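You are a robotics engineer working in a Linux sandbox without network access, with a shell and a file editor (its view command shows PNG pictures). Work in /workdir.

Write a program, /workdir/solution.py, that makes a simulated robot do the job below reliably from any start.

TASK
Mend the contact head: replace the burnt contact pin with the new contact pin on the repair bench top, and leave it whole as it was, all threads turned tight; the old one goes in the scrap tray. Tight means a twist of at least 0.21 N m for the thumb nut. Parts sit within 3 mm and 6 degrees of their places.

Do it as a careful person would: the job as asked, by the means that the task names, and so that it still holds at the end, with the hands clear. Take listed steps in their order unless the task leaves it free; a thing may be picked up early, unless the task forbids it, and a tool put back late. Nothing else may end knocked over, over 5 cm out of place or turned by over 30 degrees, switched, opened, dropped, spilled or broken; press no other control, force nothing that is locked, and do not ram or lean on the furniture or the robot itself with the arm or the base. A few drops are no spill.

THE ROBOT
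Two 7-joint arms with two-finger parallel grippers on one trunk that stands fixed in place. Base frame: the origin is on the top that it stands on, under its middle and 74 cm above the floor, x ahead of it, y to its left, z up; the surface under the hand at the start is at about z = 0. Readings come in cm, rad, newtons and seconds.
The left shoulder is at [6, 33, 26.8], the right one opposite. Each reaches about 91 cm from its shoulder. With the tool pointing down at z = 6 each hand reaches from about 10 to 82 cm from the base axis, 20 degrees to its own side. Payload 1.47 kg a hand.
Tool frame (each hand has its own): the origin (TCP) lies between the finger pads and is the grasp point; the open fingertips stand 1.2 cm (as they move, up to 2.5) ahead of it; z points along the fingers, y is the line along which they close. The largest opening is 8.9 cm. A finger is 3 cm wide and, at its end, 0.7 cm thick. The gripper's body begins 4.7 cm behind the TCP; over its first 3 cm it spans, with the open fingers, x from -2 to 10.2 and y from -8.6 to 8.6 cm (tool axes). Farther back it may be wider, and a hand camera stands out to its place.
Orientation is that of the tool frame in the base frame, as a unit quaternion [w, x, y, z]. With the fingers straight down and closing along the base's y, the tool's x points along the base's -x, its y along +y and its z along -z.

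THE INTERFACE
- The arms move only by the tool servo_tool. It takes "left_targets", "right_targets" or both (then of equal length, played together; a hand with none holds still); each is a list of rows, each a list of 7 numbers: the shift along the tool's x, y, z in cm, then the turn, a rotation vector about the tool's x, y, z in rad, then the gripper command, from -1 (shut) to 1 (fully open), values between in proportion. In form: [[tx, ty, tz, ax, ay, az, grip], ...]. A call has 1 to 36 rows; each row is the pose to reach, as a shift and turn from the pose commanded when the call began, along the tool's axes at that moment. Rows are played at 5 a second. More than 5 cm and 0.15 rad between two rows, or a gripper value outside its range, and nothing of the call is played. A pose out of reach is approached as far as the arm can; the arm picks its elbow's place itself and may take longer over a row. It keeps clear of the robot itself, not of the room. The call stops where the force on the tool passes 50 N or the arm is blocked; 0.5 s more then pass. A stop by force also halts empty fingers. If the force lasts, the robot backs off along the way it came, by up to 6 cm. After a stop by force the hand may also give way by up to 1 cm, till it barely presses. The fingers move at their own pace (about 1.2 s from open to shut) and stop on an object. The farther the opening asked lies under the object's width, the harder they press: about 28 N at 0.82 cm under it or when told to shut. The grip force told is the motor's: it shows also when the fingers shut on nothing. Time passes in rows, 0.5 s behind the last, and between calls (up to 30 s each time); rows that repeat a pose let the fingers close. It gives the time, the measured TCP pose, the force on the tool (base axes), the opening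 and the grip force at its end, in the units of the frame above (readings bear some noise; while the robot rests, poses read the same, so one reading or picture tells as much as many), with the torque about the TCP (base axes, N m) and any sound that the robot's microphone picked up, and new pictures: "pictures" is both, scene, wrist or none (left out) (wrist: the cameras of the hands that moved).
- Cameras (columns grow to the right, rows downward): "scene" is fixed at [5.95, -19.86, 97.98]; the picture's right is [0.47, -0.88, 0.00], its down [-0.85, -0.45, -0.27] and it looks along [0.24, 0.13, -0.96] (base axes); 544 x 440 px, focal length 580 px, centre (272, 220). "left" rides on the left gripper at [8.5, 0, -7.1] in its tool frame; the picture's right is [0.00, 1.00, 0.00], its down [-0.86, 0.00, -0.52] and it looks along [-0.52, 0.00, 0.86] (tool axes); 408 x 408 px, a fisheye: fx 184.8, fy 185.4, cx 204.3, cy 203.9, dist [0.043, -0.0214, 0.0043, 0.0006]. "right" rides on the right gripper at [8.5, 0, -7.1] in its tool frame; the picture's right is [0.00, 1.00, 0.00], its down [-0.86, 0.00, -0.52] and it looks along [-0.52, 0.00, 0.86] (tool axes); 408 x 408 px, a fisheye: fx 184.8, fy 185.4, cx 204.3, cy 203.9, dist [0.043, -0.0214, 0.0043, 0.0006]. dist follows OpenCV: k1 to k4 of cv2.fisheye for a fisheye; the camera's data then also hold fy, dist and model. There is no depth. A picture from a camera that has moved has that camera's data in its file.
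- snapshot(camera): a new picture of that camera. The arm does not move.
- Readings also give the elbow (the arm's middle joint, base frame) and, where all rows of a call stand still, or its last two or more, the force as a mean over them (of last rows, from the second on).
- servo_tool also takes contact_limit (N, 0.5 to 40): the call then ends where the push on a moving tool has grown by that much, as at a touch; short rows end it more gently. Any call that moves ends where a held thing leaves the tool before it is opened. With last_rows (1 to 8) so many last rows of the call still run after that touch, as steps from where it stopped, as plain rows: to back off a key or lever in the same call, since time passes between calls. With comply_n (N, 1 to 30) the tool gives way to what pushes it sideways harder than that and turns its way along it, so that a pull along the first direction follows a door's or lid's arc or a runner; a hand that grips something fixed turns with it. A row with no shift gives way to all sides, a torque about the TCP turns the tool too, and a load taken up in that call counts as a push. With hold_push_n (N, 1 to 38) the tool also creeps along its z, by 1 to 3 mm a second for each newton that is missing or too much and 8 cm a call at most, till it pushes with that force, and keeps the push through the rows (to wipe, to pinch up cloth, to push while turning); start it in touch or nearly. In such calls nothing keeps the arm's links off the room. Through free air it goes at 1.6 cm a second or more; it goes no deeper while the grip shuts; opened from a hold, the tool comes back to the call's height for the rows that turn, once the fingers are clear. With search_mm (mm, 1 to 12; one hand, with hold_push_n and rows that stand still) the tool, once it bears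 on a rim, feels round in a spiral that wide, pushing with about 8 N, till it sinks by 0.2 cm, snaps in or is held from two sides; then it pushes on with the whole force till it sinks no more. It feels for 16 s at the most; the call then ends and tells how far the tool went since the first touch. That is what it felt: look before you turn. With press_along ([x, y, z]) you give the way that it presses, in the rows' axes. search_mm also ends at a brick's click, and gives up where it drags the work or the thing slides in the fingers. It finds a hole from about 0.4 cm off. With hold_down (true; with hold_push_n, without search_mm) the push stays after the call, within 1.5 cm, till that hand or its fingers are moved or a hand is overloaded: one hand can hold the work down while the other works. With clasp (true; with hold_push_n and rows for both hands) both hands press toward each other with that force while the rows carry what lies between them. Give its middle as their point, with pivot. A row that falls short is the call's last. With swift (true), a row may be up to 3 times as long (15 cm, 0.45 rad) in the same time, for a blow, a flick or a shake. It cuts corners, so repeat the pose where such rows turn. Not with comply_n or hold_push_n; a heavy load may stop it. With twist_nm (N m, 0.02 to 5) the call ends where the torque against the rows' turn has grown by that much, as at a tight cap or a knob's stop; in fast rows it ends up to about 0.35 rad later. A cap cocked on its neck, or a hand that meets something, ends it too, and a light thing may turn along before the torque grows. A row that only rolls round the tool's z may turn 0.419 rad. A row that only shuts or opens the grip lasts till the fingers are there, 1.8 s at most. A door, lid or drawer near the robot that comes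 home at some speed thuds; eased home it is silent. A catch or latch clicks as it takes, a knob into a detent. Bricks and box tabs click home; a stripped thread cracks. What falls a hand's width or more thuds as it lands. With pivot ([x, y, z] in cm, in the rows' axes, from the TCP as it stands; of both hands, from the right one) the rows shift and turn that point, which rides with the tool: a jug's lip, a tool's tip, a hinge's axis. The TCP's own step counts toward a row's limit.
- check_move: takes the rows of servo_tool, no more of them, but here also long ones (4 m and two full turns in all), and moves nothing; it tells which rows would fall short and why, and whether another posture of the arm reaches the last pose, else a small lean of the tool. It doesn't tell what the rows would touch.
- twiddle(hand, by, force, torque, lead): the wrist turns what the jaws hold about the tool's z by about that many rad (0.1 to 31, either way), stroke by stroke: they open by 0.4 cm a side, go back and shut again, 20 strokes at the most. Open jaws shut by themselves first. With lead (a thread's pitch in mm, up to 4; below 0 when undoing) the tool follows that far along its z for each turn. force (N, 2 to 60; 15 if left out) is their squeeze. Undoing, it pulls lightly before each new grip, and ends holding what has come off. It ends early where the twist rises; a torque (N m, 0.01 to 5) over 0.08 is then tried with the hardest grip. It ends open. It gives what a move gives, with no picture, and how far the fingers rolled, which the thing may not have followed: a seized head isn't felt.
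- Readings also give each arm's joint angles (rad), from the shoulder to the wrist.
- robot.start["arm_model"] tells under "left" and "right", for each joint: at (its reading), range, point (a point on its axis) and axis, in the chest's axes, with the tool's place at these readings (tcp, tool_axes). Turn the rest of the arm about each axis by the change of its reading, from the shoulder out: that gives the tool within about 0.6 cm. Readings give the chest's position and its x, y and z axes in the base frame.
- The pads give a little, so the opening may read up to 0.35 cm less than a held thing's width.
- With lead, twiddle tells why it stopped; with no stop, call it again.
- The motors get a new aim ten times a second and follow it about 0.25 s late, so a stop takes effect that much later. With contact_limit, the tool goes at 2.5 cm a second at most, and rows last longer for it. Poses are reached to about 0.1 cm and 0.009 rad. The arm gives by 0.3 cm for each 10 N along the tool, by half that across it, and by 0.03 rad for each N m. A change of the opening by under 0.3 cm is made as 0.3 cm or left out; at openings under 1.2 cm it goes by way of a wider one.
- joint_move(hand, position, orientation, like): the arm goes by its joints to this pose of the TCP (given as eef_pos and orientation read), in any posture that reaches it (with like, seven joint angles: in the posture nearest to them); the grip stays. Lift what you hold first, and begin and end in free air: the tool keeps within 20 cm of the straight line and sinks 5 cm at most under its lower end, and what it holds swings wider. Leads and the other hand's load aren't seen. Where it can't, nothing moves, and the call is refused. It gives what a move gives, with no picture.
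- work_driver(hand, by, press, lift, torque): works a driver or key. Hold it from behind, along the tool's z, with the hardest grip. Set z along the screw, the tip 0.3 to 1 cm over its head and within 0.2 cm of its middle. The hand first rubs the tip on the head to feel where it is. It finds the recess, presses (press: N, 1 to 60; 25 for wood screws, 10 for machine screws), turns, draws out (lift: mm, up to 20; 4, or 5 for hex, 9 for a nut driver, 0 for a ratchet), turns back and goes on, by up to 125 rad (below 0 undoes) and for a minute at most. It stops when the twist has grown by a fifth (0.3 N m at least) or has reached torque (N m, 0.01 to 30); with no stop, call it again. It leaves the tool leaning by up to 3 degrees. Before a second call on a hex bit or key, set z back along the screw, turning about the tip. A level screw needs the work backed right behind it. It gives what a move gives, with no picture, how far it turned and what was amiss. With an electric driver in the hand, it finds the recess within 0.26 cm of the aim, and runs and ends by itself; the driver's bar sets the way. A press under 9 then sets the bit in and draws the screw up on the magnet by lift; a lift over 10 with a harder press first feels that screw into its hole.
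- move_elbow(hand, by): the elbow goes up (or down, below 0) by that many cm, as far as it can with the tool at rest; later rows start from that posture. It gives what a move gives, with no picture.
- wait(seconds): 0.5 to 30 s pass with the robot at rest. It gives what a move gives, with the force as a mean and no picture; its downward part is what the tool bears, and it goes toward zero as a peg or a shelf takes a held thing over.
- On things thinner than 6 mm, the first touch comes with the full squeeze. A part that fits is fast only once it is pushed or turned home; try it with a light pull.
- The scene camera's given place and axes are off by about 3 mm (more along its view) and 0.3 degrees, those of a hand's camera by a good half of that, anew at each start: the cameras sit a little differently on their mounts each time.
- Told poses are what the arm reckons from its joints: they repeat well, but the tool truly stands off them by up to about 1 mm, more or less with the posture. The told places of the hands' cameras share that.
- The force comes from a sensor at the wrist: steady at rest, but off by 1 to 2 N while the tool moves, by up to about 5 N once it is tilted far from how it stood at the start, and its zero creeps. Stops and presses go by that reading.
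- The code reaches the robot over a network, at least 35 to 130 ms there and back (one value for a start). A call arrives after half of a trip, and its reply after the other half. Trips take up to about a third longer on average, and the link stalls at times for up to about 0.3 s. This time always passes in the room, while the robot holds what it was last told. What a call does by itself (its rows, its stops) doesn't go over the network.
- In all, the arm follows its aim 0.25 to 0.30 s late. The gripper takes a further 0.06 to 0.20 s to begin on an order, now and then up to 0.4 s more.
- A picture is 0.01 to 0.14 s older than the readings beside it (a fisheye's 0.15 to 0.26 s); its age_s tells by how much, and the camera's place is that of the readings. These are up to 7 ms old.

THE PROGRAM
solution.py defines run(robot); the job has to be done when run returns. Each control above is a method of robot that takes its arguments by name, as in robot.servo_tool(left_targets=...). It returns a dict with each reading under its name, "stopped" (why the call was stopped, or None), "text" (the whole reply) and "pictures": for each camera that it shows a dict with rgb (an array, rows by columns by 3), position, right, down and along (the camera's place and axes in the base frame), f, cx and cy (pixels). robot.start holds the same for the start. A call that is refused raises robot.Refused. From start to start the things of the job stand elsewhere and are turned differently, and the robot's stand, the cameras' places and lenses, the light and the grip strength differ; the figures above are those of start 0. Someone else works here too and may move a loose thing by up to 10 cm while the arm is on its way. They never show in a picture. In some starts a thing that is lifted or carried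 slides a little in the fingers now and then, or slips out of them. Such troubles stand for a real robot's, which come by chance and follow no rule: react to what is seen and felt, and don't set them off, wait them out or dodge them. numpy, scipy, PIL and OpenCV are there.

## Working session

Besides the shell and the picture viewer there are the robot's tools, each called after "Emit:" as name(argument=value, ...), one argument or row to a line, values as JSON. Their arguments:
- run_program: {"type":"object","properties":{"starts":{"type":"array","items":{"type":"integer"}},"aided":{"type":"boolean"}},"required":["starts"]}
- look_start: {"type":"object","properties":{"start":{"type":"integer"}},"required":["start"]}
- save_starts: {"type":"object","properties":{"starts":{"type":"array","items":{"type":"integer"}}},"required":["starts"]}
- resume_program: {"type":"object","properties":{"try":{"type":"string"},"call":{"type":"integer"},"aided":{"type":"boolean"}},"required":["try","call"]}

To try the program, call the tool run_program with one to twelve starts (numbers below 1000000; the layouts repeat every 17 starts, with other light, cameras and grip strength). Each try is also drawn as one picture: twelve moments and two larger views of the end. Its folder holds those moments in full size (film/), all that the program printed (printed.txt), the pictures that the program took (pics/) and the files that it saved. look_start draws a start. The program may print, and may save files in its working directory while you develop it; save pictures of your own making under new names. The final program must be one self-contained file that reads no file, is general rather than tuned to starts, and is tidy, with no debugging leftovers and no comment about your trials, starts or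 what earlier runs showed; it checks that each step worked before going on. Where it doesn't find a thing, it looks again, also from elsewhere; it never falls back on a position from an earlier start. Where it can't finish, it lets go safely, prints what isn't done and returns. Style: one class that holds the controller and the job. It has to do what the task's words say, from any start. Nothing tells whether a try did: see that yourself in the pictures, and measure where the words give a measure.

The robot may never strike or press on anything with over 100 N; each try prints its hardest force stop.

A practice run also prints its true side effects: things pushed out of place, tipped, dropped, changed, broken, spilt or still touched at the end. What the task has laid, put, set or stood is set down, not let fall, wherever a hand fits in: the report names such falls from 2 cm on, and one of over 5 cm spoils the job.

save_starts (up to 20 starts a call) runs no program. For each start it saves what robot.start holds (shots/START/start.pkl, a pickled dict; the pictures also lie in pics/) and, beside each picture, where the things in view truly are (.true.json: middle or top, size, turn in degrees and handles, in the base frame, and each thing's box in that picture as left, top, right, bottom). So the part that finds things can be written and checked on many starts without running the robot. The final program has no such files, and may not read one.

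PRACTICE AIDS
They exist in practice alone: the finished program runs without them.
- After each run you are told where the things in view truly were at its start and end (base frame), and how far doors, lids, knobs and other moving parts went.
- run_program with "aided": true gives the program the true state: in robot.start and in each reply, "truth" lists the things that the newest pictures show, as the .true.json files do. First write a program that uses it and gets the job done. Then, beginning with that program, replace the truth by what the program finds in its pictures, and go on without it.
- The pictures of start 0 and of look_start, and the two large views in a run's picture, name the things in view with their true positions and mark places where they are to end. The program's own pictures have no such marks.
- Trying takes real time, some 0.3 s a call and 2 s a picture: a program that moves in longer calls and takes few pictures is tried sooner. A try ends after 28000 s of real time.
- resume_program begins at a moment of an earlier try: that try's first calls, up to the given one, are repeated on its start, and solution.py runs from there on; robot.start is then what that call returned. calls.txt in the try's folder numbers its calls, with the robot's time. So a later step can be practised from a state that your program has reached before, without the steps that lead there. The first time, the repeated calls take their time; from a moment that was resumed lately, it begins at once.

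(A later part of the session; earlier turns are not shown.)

View /workdir/pics/all0.png

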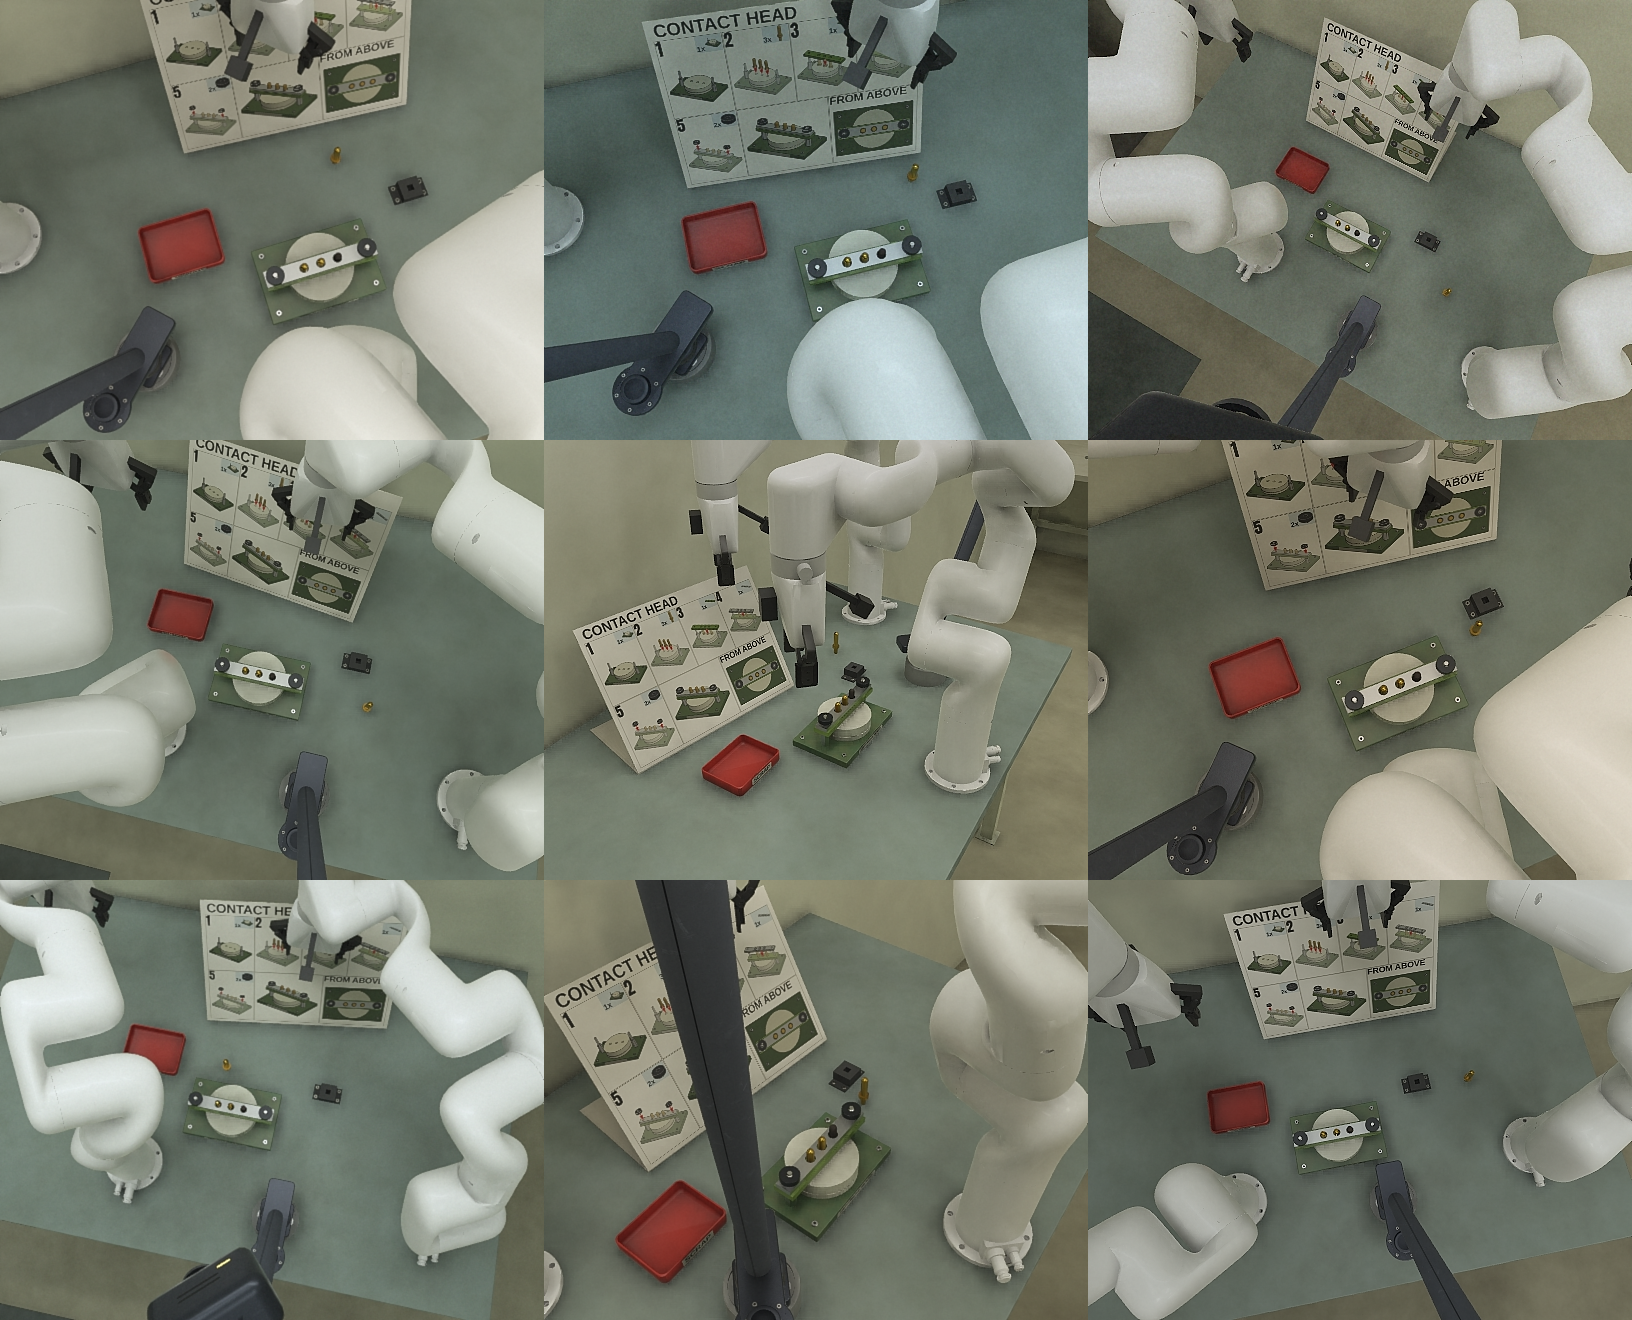

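View /workdir/pics/all1.png

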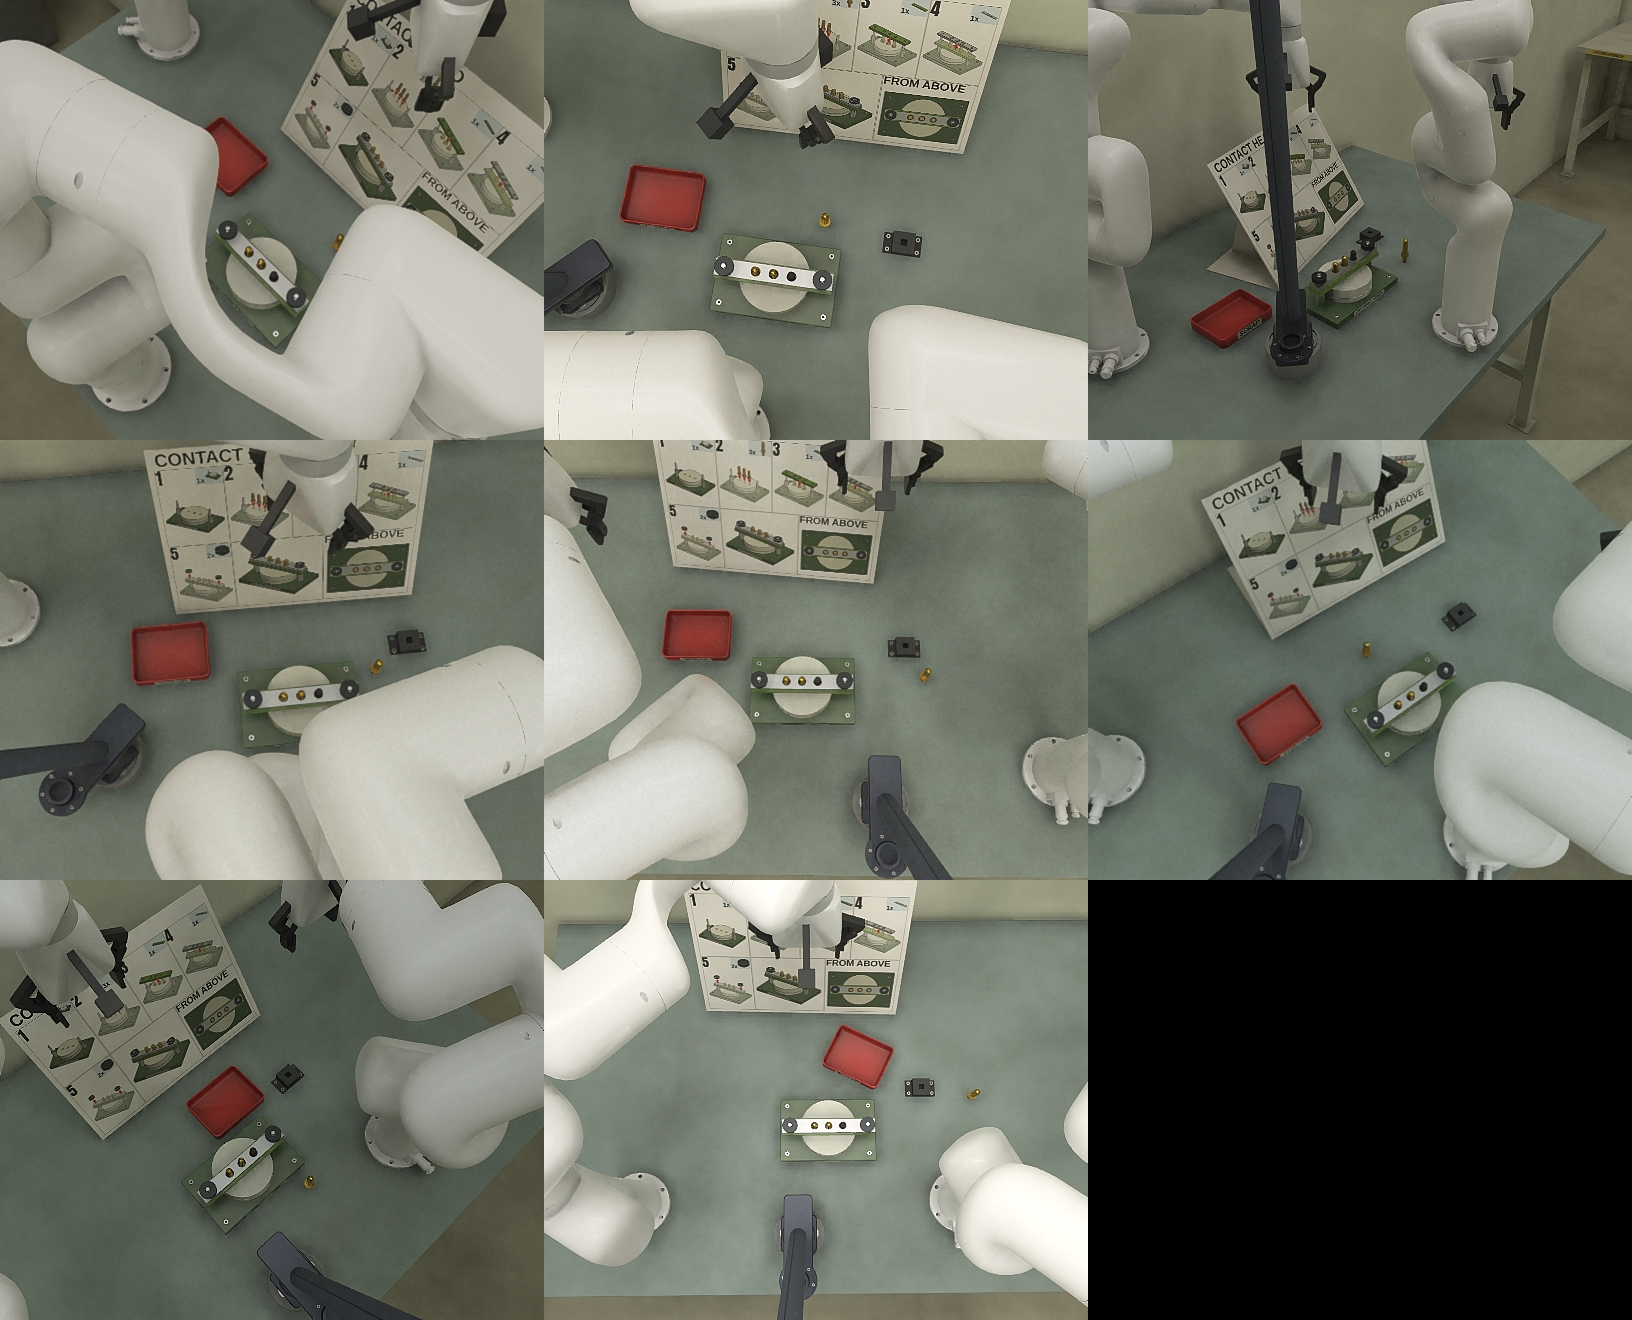

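```bash
mkdir -p /workdir/dev; cd /workdir; cat > dev/base.py <<'EOF'
import numpy as np, cv2, pickle
from scipy.spatial.transform import Rotation as Rot

def quat_R(q):
    return Rot.from_quat([q[1],q[2],q[3],q[0]]).as_matrix()
def R_quat(R):
    q=Rot.from_matrix(R).as_quat(); return [q[3],q[0],q[1],q[2]]
DOWN=np.diag([-1.,1,-1])
def Rz(a): return Rot.from_rotvec([0,0,a]).as_matrix()
def down(yaw,pitch=0.):
    return Rz(yaw)@DOWN@Rot.from_rotvec([0,pitch,0]).as_matrix()

class B:
    def __init__(s,robot):
        s.r=robot; s.last=robot.start; s.n=0
        s.p={h:np.array(robot.start[h+'_eef_pos'],float) for h in('left','right')}
        s.R={h:quat_R(robot.start[h+'_orientation']) for h in('left','right')}
        s.g={'left':1.,'right':1.}
    def rows(s,h,p,R,g,step=4.,turn=.13):
        d=s.R[h].T@(np.array(p)-s.p[h]); w=Rot.from_matrix(s.R[h].T@R).as_rotvec()
        n=int(max(1,np.ceil(np.linalg.norm(d)/step),np.ceil(np.linalg.norm(w)/turn)))
        return [[*map(float,d*k/n),*map(float,w*k/n),float(g)] for k in range(1,n+1)]
    def go(s,h,p=None,R=None,g=None,step=4.,turn=.13,hold=0,**kw):
        p=s.p[h] if p is None else np.array(p,float); R=s.R[h] if R is None else R; g=s.g[h] if g is None else g
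        rows=s.rows(h,p,R,g,step,turn); rows+=[rows[-1]]*hold
        if len(rows)>36:
            m=(s.p[h]+p)/2; Rm=s.R[h]@Rot.from_rotvec(Rot.from_matrix(s.R[h].T@R).as_rotvec()/2).as_matrix()
            o=s.go(h,m,Rm,g,step,turn,**kw)
            if o['stopped']: return o
            return s.go(h,p,R,g,step,turn,hold,**kw)
        o=s.r.servo_tool(**{h+'_targets':rows},**kw); s.last=o; s.g[h]=g
        if o['stopped'] or 'hold_push_n' in kw or 'comply_n' in kw: s.sync(h,o)
        else: s.p[h]=p; s.R[h]=R
        print('go',h,np.round(p,2),'->',o[h+'_eef_pos'],o[h+'_orientation'],'F',o[h+'_ft_force'],'T',o[h+'_wrist_torque'],'gap',o[h+'_finger_gap'],o[h+'_grasp_force'],'J',o[h+'_joint angles'],o['stopped'])
        return o
    def sync(s,h,o):
        s.p[h]=np.array(o[h+'_eef_pos'],float); s.R[h]=quat_R(o[h+'_orientation'])
    def snap(s,c):
        return s.r.snapshot(camera=c)['pictures'][c]
EOF
cat > dev/e1.py <<'EOF'
def run(robot):
    b=B(robot); h='right'
    c=np.array([26,-17.8,0]); yaw=np.radians(45)
    f=np.array([np.cos(yaw),np.sin(yaw),0]); l=np.array([-np.sin(yaw),np.cos(yaw),0]); Z=np.array([0,0,1.])
    b.go('left',[35,35,35])
    o=b.go(h,c+30*Z,down(yaw)); print(o['text']); b.snap(h)
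    b.go(h,c+20*Z,down(yaw)); b.snap(h)
    b.go(h,c+13*Z,down(yaw)); b.snap(h)
    b.go(h,c+13*Z-5*f,down(yaw)); b.snap(h)
    b.go(h,c+13*Z-5*f-7*l,down(yaw)); b.snap(h)
    b.go(h,c+14*Z-7.6*l,down(yaw)); b.snap(h)
    b.go(h,c+14*Z-7.6*l,down(yaw+np.pi/2)); b.snap(h)
    b.go(h,c+14*Z-12*l,down(yaw+np.pi/2)); b.snap(h)
    b.go(h,c+20*Z,down(yaw));
    b.go(h,[45.5,-11.5,10]-2*f,down(yaw)); b.snap(h)
    b.go(h,[45.5,-11.5,20]-5*f,down(yaw)); b.snap(h)
    b.go(h,[43,-8,24],down(yaw,-.5)); b.snap(h)
    b.go(h,[43-6,-8+6,24],down(yaw,-.5)); b.snap(h)
    b.go(h,[43+6,-8-6,24],down(yaw,-.5)); b.snap(h)
    b.snap('scene')
EOF
cat dev/base.py dev/e1.py > solution.py
```

```text
(no output)
```

Emit:
run_program(
  starts=[0],
  aided=true,
)

```text
start 0: the program ran to its end; ended at 25 s after 29 calls; force stops 1, the hardest at 50 N; side effects: none; picture: runs/002_start0/film.png
truly, at the start (base frame, cm): contact pin middle [24.0, -15.8, 6.3], turned -45.0 degrees; contact pin middle [26.0, -17.8, 6.3], turned -45.0 degrees; contact pin middle [45.5, -11.5, 3.1], turned -67.0 degrees; guide bar middle [26.0, -17.8, 6.1], turned -45.0 degrees; clamp bar middle [26.0, -17.8, 7.0], turned -45.0 degrees; thumb nut middle [20.6, -12.4, 8.1], turned -45.0 degrees; thumb nut middle [31.4, -23.2, 8.1], turned -45.0 degrees; burnt contact pin middle [28.0, -19.8, 6.3], turned -45.0 degrees; scrap tray top [19.0, 4.8, 0.4], turned -45.0 degrees; leaflet middle [55.3, 3.8, 13.3], turned -49.0 degrees; contact head body middle [26.0, -17.8, 4.6], turned -45.0 degrees; scrap tray middle [19.0, 4.8, 1.3], turned -45.0 degrees
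truly, at the end (base frame, cm): contact pin middle [24.0, -15.8, 6.3], turned -45.0 degrees; contact pin middle [26.0, -17.8, 6.3], turned -45.0 degrees; contact pin middle [45.5, -11.5, 3.1], turned -67.0 degrees; guide bar middle [26.0, -17.8, 6.1], turned -45.0 degrees; clamp bar middle [26.0, -17.8, 7.0], turned -45.0 degrees; thumb nut middle [20.6, -12.4, 8.1], turned -45.0 degrees; thumb nut middle [31.4, -23.2, 8.1], turned -45.0 degrees; burnt contact pin middle [28.0, -19.8, 6.3], turned -45.0 degrees; scrap tray top [19.0, 4.8, 0.4], turned -45.0 degrees; leaflet middle [55.3, 3.8, 13.3], turned -49.0 degrees; contact head body middle [26.0, -17.8, 4.6], turned -45.0 degrees; scrap tray middle [19.0, 4.8, 1.3], turned -45.0 degrees
 19.99] [-0.001, -0.381, 0.925, 0.001] F [-0.3, 0.4, 0.2] T [-0.04, -0.03, 0.01] gap 8.88 0.0 J [-0.384, -1.175, 0.801, 2.7, 0.726, 1.499, 2.288] None
go right [ 26.  -17.8  13. ] -> [25.99, -17.78, 12.93] [-0.002, -0.38, 0.925, 0.001] F [0.0, -0.1, 0.0] T [0.0, 0.02, 0.01] gap 8.88 0.0 J [-0.367, -1.143, 1.004, 2.833, 0.915, 1.326, 2.262] None
go right [ 22.46 -21.34  13.  ] -> [22.43, -21.27, 12.93] [0.001, -0.38, 0.925, 0.002] F [0.1, 0.1, 0.1] T [-0.01, 0.03, 0.0] gap 8.88 0.0 J [-0.208, -1.325, 0.859, 2.985, 0.84, 1.429, 2.272] None
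go right [ 27.41 -26.29  13.  ] -> [27.43, -26.31, 13.0] [0.0, -0.381, 0.925, 0.003] F [0.1, 0.4, 0.1] T [-0.04, 0.01, 0.01] gap 8.88 0.1 J [-0.49, -1.103, 0.827, 2.93, 0.768, 1.255, 2.03] None
go right [ 31.37 -23.17  14.  ] -> [31.37, -23.11, 14.0] [-0.002, -0.381, 0.925, 0.001] F [0.0, 0.0, 0.0] T [0.0, 0.01, 0.0] gap 8.88 0.0 J [-0.592, -0.946, 0.941, 2.773, 0.784, 1.192, 2.087] None
go right [ 31.37 -23.17  14.  ] -> [31.37, -23.17, 13.93] [0.0, 0.924, -0.382, 0.0] F [-0.1, -0.1, -0.2] T [0.01, 0.0, 0.0] gap 8.88 0.2 J [-0.3, -0.733, 0.689, 2.812, 0.527, 1.007, 0.73] None
go right [ 34.49 -26.29  14.  ] -> [34.5, -26.29, 13.97] [0.0, 0.924, -0.382, -0.001] F [0.1, 0.2, 0.0] T [-0.03, 0.03, 0.01] gap 8.88 0.1 J [-0.414, -0.609, 0.656, 2.756, 0.449, 0.942, 0.656] None
go right [ 26.  -17.8  20. ] -> [26.03, -17.83, 20.02] [-0.001, -0.383, 0.924, -0.002] F [0.2, 0.3, -0.1] T [-0.05, 0.04, -0.01] gap 8.88 0.1 J [-0.428, -1.218, 0.822, 2.695, 0.754, 1.536, 2.251] None
go right [ 44.09 -12.91  10.  ] -> [44.1, -12.86, 9.97] [-0.002, -0.383, 0.924, 0.001] F [0.0, 0.3, 0.4] T [-0.03, 0.0, 0.0] gap 8.88 0.0 J [-1.232, -0.805, 1.607, 2.283, 0.955, 1.082, 2.157] None
go right [ 41.96 -15.04  20.  ] -> [42.01, -15.0, 20.01] [0.002, -0.383, 0.924, -0.001] F [0.5, 0.3, 0.4] T [-0.03, 0.09, 0.01] gap 8.88 0.1 J [-1.005, -0.812, 1.229, 2.274, 0.787, 1.304, 2.189] None
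go right [43. -8. 24.] -> [43.02, -8.06, 23.98] [0.228, -0.371, 0.895, 0.094] F [0.9, -0.3, 1.2] T [-0.03, 0.16, 0.06] gap 8.88 0.0 J [-0.703, -0.894, 1.061, 2.464, 1.223, 1.033, 2.077] None
go right [37. -2. 24.] -> [36.94, -1.97, 23.92] [0.228, -0.371, 0.895, 0.093] F [0.7, -0.4, 1.5] T [-0.02, 0.16, 0.06] gap 8.88 0.0 J [-0.503, -1.037, 1.077, 2.498, 1.246, 1.049, 2.29] None
go right [ 49. -14.  24.] -> [49.05, -14.05, 23.99] [0.227, -0.373, 0.895, 0.095] F [0.9, -0.5, 1.9] T [-0.03, 0.21, 0.07] gap 8.88 0.1 J [-0.939, -0.705, 1.108, 2.374, 1.168, 0.995, 1.909] None
```

```bash
cd /workdir; ls runs/002_start0 runs/002_start0/pics; head -30 runs/002_start0/printed.txt | cut -c1-400; cat runs/002_start0/calls.txt | cut -c1-200
```

```text
runs/002_start0:
calls.txt
film
film.png
pics
printed.txt
solution.py

runs/002_start0/pics:
000_left.json
000_left.png
000_right.json
000_right.png
000_scene.json
000_scene.png
004_right.json
004_right.png
006_right.json
006_right.png
008_right.json
008_right.png
010_right.json
010_right.png
012_right.json
012_right.png
015_right.json
015_right.png
017_right.json
017_right.png
019_right.json
019_right.png
023_right.json
023_right.png
025_right.json
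025_right.png
027_right.json
027_right.png
030_right.json
030_right.png
032_right.json
032_right.png
033_scene.json
033_scene.png
go left [35. 35. 35.] -> [35.52, 32.95, 34.5] [0.001, 0.001, 1.0, -0.002] F [0.0, 0.1, 0.0] T [-0.01, 0.01, 0.0] gap 8.88 0.0 J [0.283, -0.639, -0.195, 2.257, -0.112, 1.511, -3.012] stopped in row 10 (left hand): the force on the tool passed its limit at 50 N (the readings are from after the stop); the commanded pose is now the measured one
go right [ 26.  -17.8  30. ] -> [25.97, -17.76, 30.0] [0.0, -0.381, 0.925, 0.001] F [0.0, 0.0, -0.1] T [0.0, 0.0, 0.0] gap 8.88 0.1 J [-0.449, -1.119, 0.625, 2.438, 0.56, 1.712, 2.304] None
clock: 5.3
left_eef_pos: [35.54, 32.9, 34.51]
left_orientation: [0.001, 0.001, 1.0, -0.002]
left_ft_force: [0.0, 0.0, 0.0]
left_wrist_torque: [0.0, 0.0, -0.01]
left_finger_gap: 8.88
left_grasp_force: 0.1
left_joint angles: [0.283, -0.637, -0.195, 2.257, -0.112, 1.511, -3.012]
left_elbow: [-6.51, 37.69, 53.4]
right_eef_pos: [25.97, -17.76, 30.0]
right_orientation: [0.0, -0.381, 0.925, 0.001]
right_ft_force: [0.0, 0.0, -0.1]
right_wrist_torque: [0.0, 0.0, 0.0]
right_finger_gap: 8.88
right_grasp_force: 0.1
right_joint angles: [-0.449, -1.119, 0.625, 2.438, 0.56, 1.712, 2.304]
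right_elbow: [-14.8, -19.59, 43.41]
right joints allow a turn about the tool's z of: [1.047, -6.283]
chest position: [0.0, -0.0, 26.79]
chest axes: [[1.0, 0.0, 0.0], [0.0, 1.0, 0.0], [0.0, 0.0, 1.0]]
stops so far: 1, the hardest at 50 N
go right [ 26.  -17.8  20. ] -> [26.0, -17.76, 19.99] [-0.001, -0.381, 0.925, 0.001] F [-0.3, 0.4, 0.2] T [-0.04, -0.03, 0.01] gap 8.88 0.0 J [-0.384, -1.175, 0.801, 2.7, 0.726, 1.499, 2.288] None
go right [ 26.  -17.8  13. ] -> [25.99, -17.78, 12.93] [-0.002, -0.38, 0.925, 0.001] F [0.0, -0.1, 0.0] T [0.0, 0.02, 0.01] gap 8.88 0.0 J [-0.367, -1.143, 1.004, 2.833, 0.915, 1.326, 2.262] None
go right [ 22.46 -21.34  13.  ] -> [22.43, -21.27, 12.93] [0.001, -0.38, 0.925, 0.002] F [0.1, 0.1, 0.1] T [-0.01, 0.03, 0.0] gap 8.88 0.0 J [-0.208, -1.325, 0.859, 2.985, 0.84, 1.429, 2.272] None
go right [ 27.41 -26.29  13.  ] -> [27.43, -26.31, 13.0] [0.0, -0.381, 0.925, 0.003] F [0.1, 0.4, 0.1] T [-0.04, 0.01, 0.01] gap 8.88 0.1 J [-0.49, -1.103, 0.827, 2.93, 0.768, 1.255, 2.03] None
go right [ 31.37 -23.17  14.  ] -> [31.37, -23.11, 14.0] [-0.002, -0.381, 0.925, 0.001] F [0.0, 0.0, 0.0] T [0.0, 0.01, 0.0] gap 8.88 0.0 J [-0.592, -0.946, 0.941, 2.773, 0.784, 1.192, 2.087] None
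go right [ 31.37 -23.17  14.  ] -> [31.37, -23.17, 13.93] [0.0, 0.924, -0.382, 0.0] F [-0.1, -0.1, -0.2] T [0.01, 0.0, 0.0] gap 8.88 0.2 J [-0.3, -0.733, 0.689, 2.812, 0.527, 1.007, 0.73] None
go right [ 34.49 -26.29  14.  ] -> [34.5, -26.29, 13.97] [0.0, 0.924, -0.382, -0.001] F [0.1, 0.2, 0.0] T [-0.03, 0.03, 0.01] gap 8.88 0.1 J [-0.414, -0.609, 0.656, 2.756, 0.449, 0.942, 0.656] None
1 2.8 s servo_tool
2 5.3 s servo_tool
3 5.3 s snapshot
4 6.5 s servo_tool
5 6.5 s snapshot
6 7.5 s servo_tool
7 7.6 s snapshot
8 8.6 s servo_tool
9 8.6 s snapshot
10 9.6 s servo_tool
11 9.6 s snapshot
12 10.6 s servo_tool
13 10.7 s snapshot
14 13.8 s servo_tool
15 13.9 s snapshot
16 14.9 s servo_tool
17 14.9 s snapshot
18 18.1 s servo_tool
19 19.9 s servo_tool
20 19.9 s snapshot
21 21.1 s servo_tool
22 21.1 s snapshot
23 22.5 s servo_tool
24 22.6 s snapshot
25 23.7 s servo_tool
26 23.8 s snapshot
27 25.4 s servo_tool
28 25.4 s snapshot
29 25.5 s snapshot
```

View /workdir/runs/002_start0/film.png

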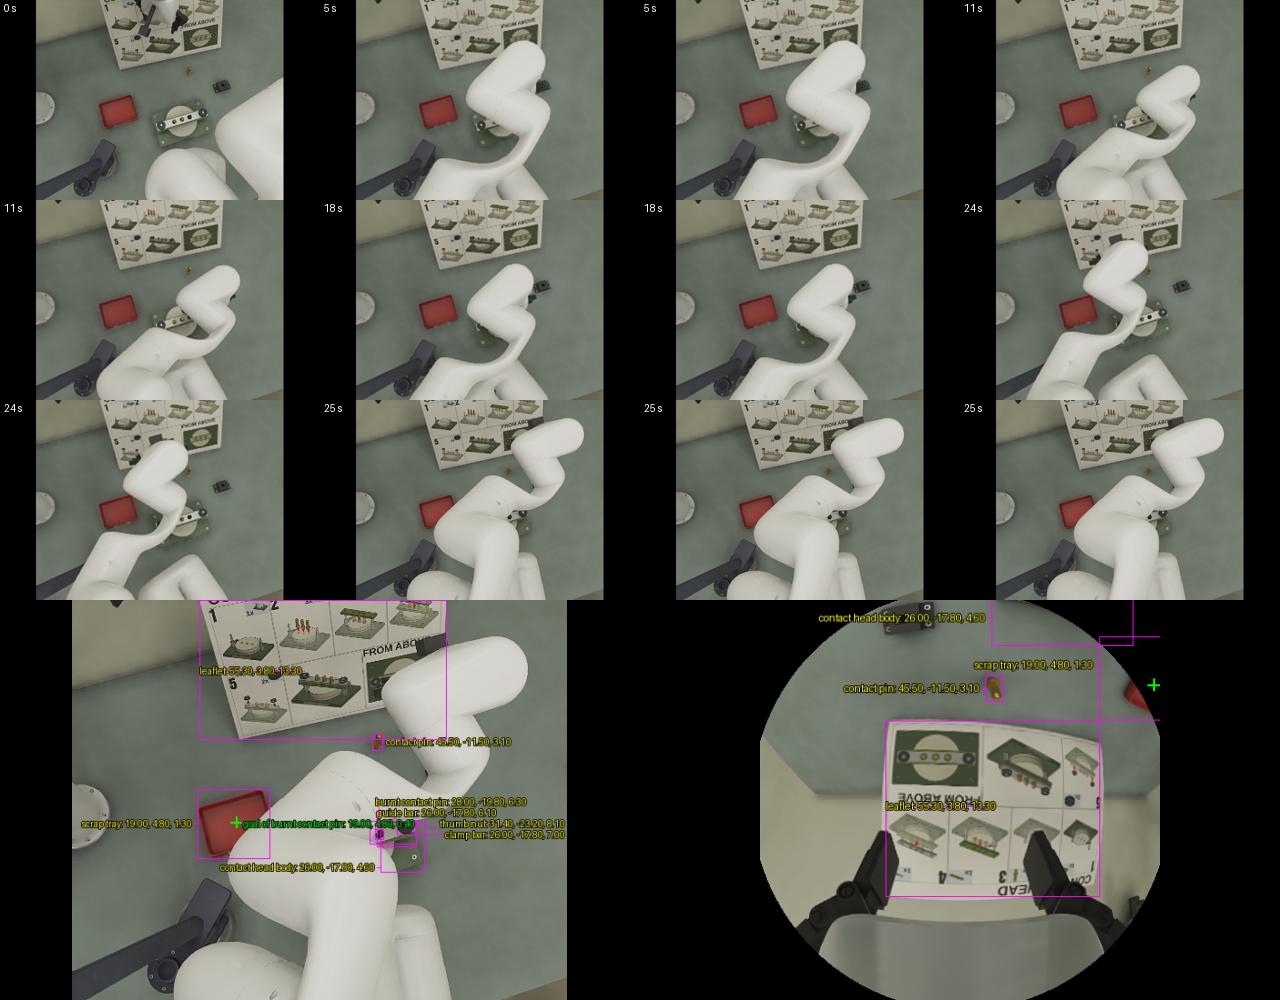

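```bash
cd /workdir; cat > dev/cam.py <<'EOF'
import numpy as np, cv2, json
def load(path):
    c=json.load(open(path+'.json')); c['rgb']=cv2.imread(path+'.png')[:,:,::-1].copy(); return c
def project(c,P):
    P=np.asarray(P,float)-np.asarray(c['position']); x=P@np.asarray(c['right']); y=P@np.asarray(c['down']); z=P@np.asarray(c['along'])
    if c.get('model')=='fisheye':
        r=np.hypot(x,y)+1e-12; t=np.arctan2(r,z); k=c['dist']; td=t*(1+k[0]*t**2+k[1]*t**4+k[2]*t**6+k[3]*t**8)
        return np.stack([c['cx']+c['f']*td*x/r,c['cy']+c['fy']*td*y/r],-1)
    return np.stack([c['cx']+c['f']*x/z,c['cy']+c['f']*y/z],-1)
def rays(c,uv):
    uv=np.asarray(uv,float); x=(uv[...,0]-c['cx'])/c['f']; y=(uv[...,1]-c['cy'])/c.get('fy',c['f'])
    if c.get('model')=='fisheye':
        td=np.hypot(x,y)+1e-12; t=td.copy(); k=c['dist']
        for _ in range(8): t=td/(1+k[0]*t**2+k[1]*t**4+k[2]*t**6+k[3]*t**8)
        x,y,z=np.sin(t)*x/td,np.sin(t)*y/td,np.cos(t)
    else: z=np.ones_like(x)
    d=x[...,None]*np.asarray(c['right'])+y[...,None]*np.asarray(c['down'])+z[...,None]*np.asarray(c['along'])
    return d/np.linalg.norm(d,axis=-1,keepdims=True)
def onz(c,uv,z):
    d=rays(c,uv); p=np.asarray(c['position']); return p+d*((z-p[2])/d[...,2])[...,None]
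def view(c,target,half,size=600,up=(0,0,1)):
    "pinhole view from the camera toward target, half = half width in cm at the target"
    p=np.asarray(c['position']); a=np.asarray(target,float)-p; a/=np.linalg.norm(a)
    r=np.cross(a,up); r/=np.linalg.norm(r); d=np.cross(a,r)
    g=np.linspace(-half,half,size); P=np.asarray(target,float)+g[None,:,None]*r+g[:,None,None]*d
    uv=project(c,P).astype(np.float32)
    return cv2.remap(c['rgb'],uv[...,0],uv[...,1],cv2.INTER_CUBIC)
EOF
python3 -c "
import sys; sys.path.insert(0,'dev')
from cam import *
c=load('start0/pics/000_scene')
P=onz(c,[[0,97],[140,69]],0); print(P, P@np.array([.7071,.7071,0]))
R='runs/002_start0/pics/'
ims=[cv2.resize(load(R+n+'_right')['rgb'],None,fx=1.5,fy=1.5,interpolation=cv2.INTER_CUBIC) for n in ['004','006','008','010','012','015','017','019','023']]
g=np.vstack([np.hstack(ims[r*3:r*3+3]) for r in range(3)]); cv2.imwrite('pics/a.png',g[:,:,::-1])
ims=[view(load(R+n+'_right'),t,16,800) for n,t in [('030',[47,8,14]),('027',[55,2,14]),('032',[60,-5,14]),('025',[55,2,14])]]
g=np.vstack([np.hstack(ims[r*2:r*2+2]) for r in range(2)]); cv2.imwrite('pics/b.png',g[:,:,::-1])
"
```

```text
[[27.81580915 49.17646445  0.        ]
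 [45.0603711  29.14099552  0.        ]] [54.44123667 52.46778634]
```

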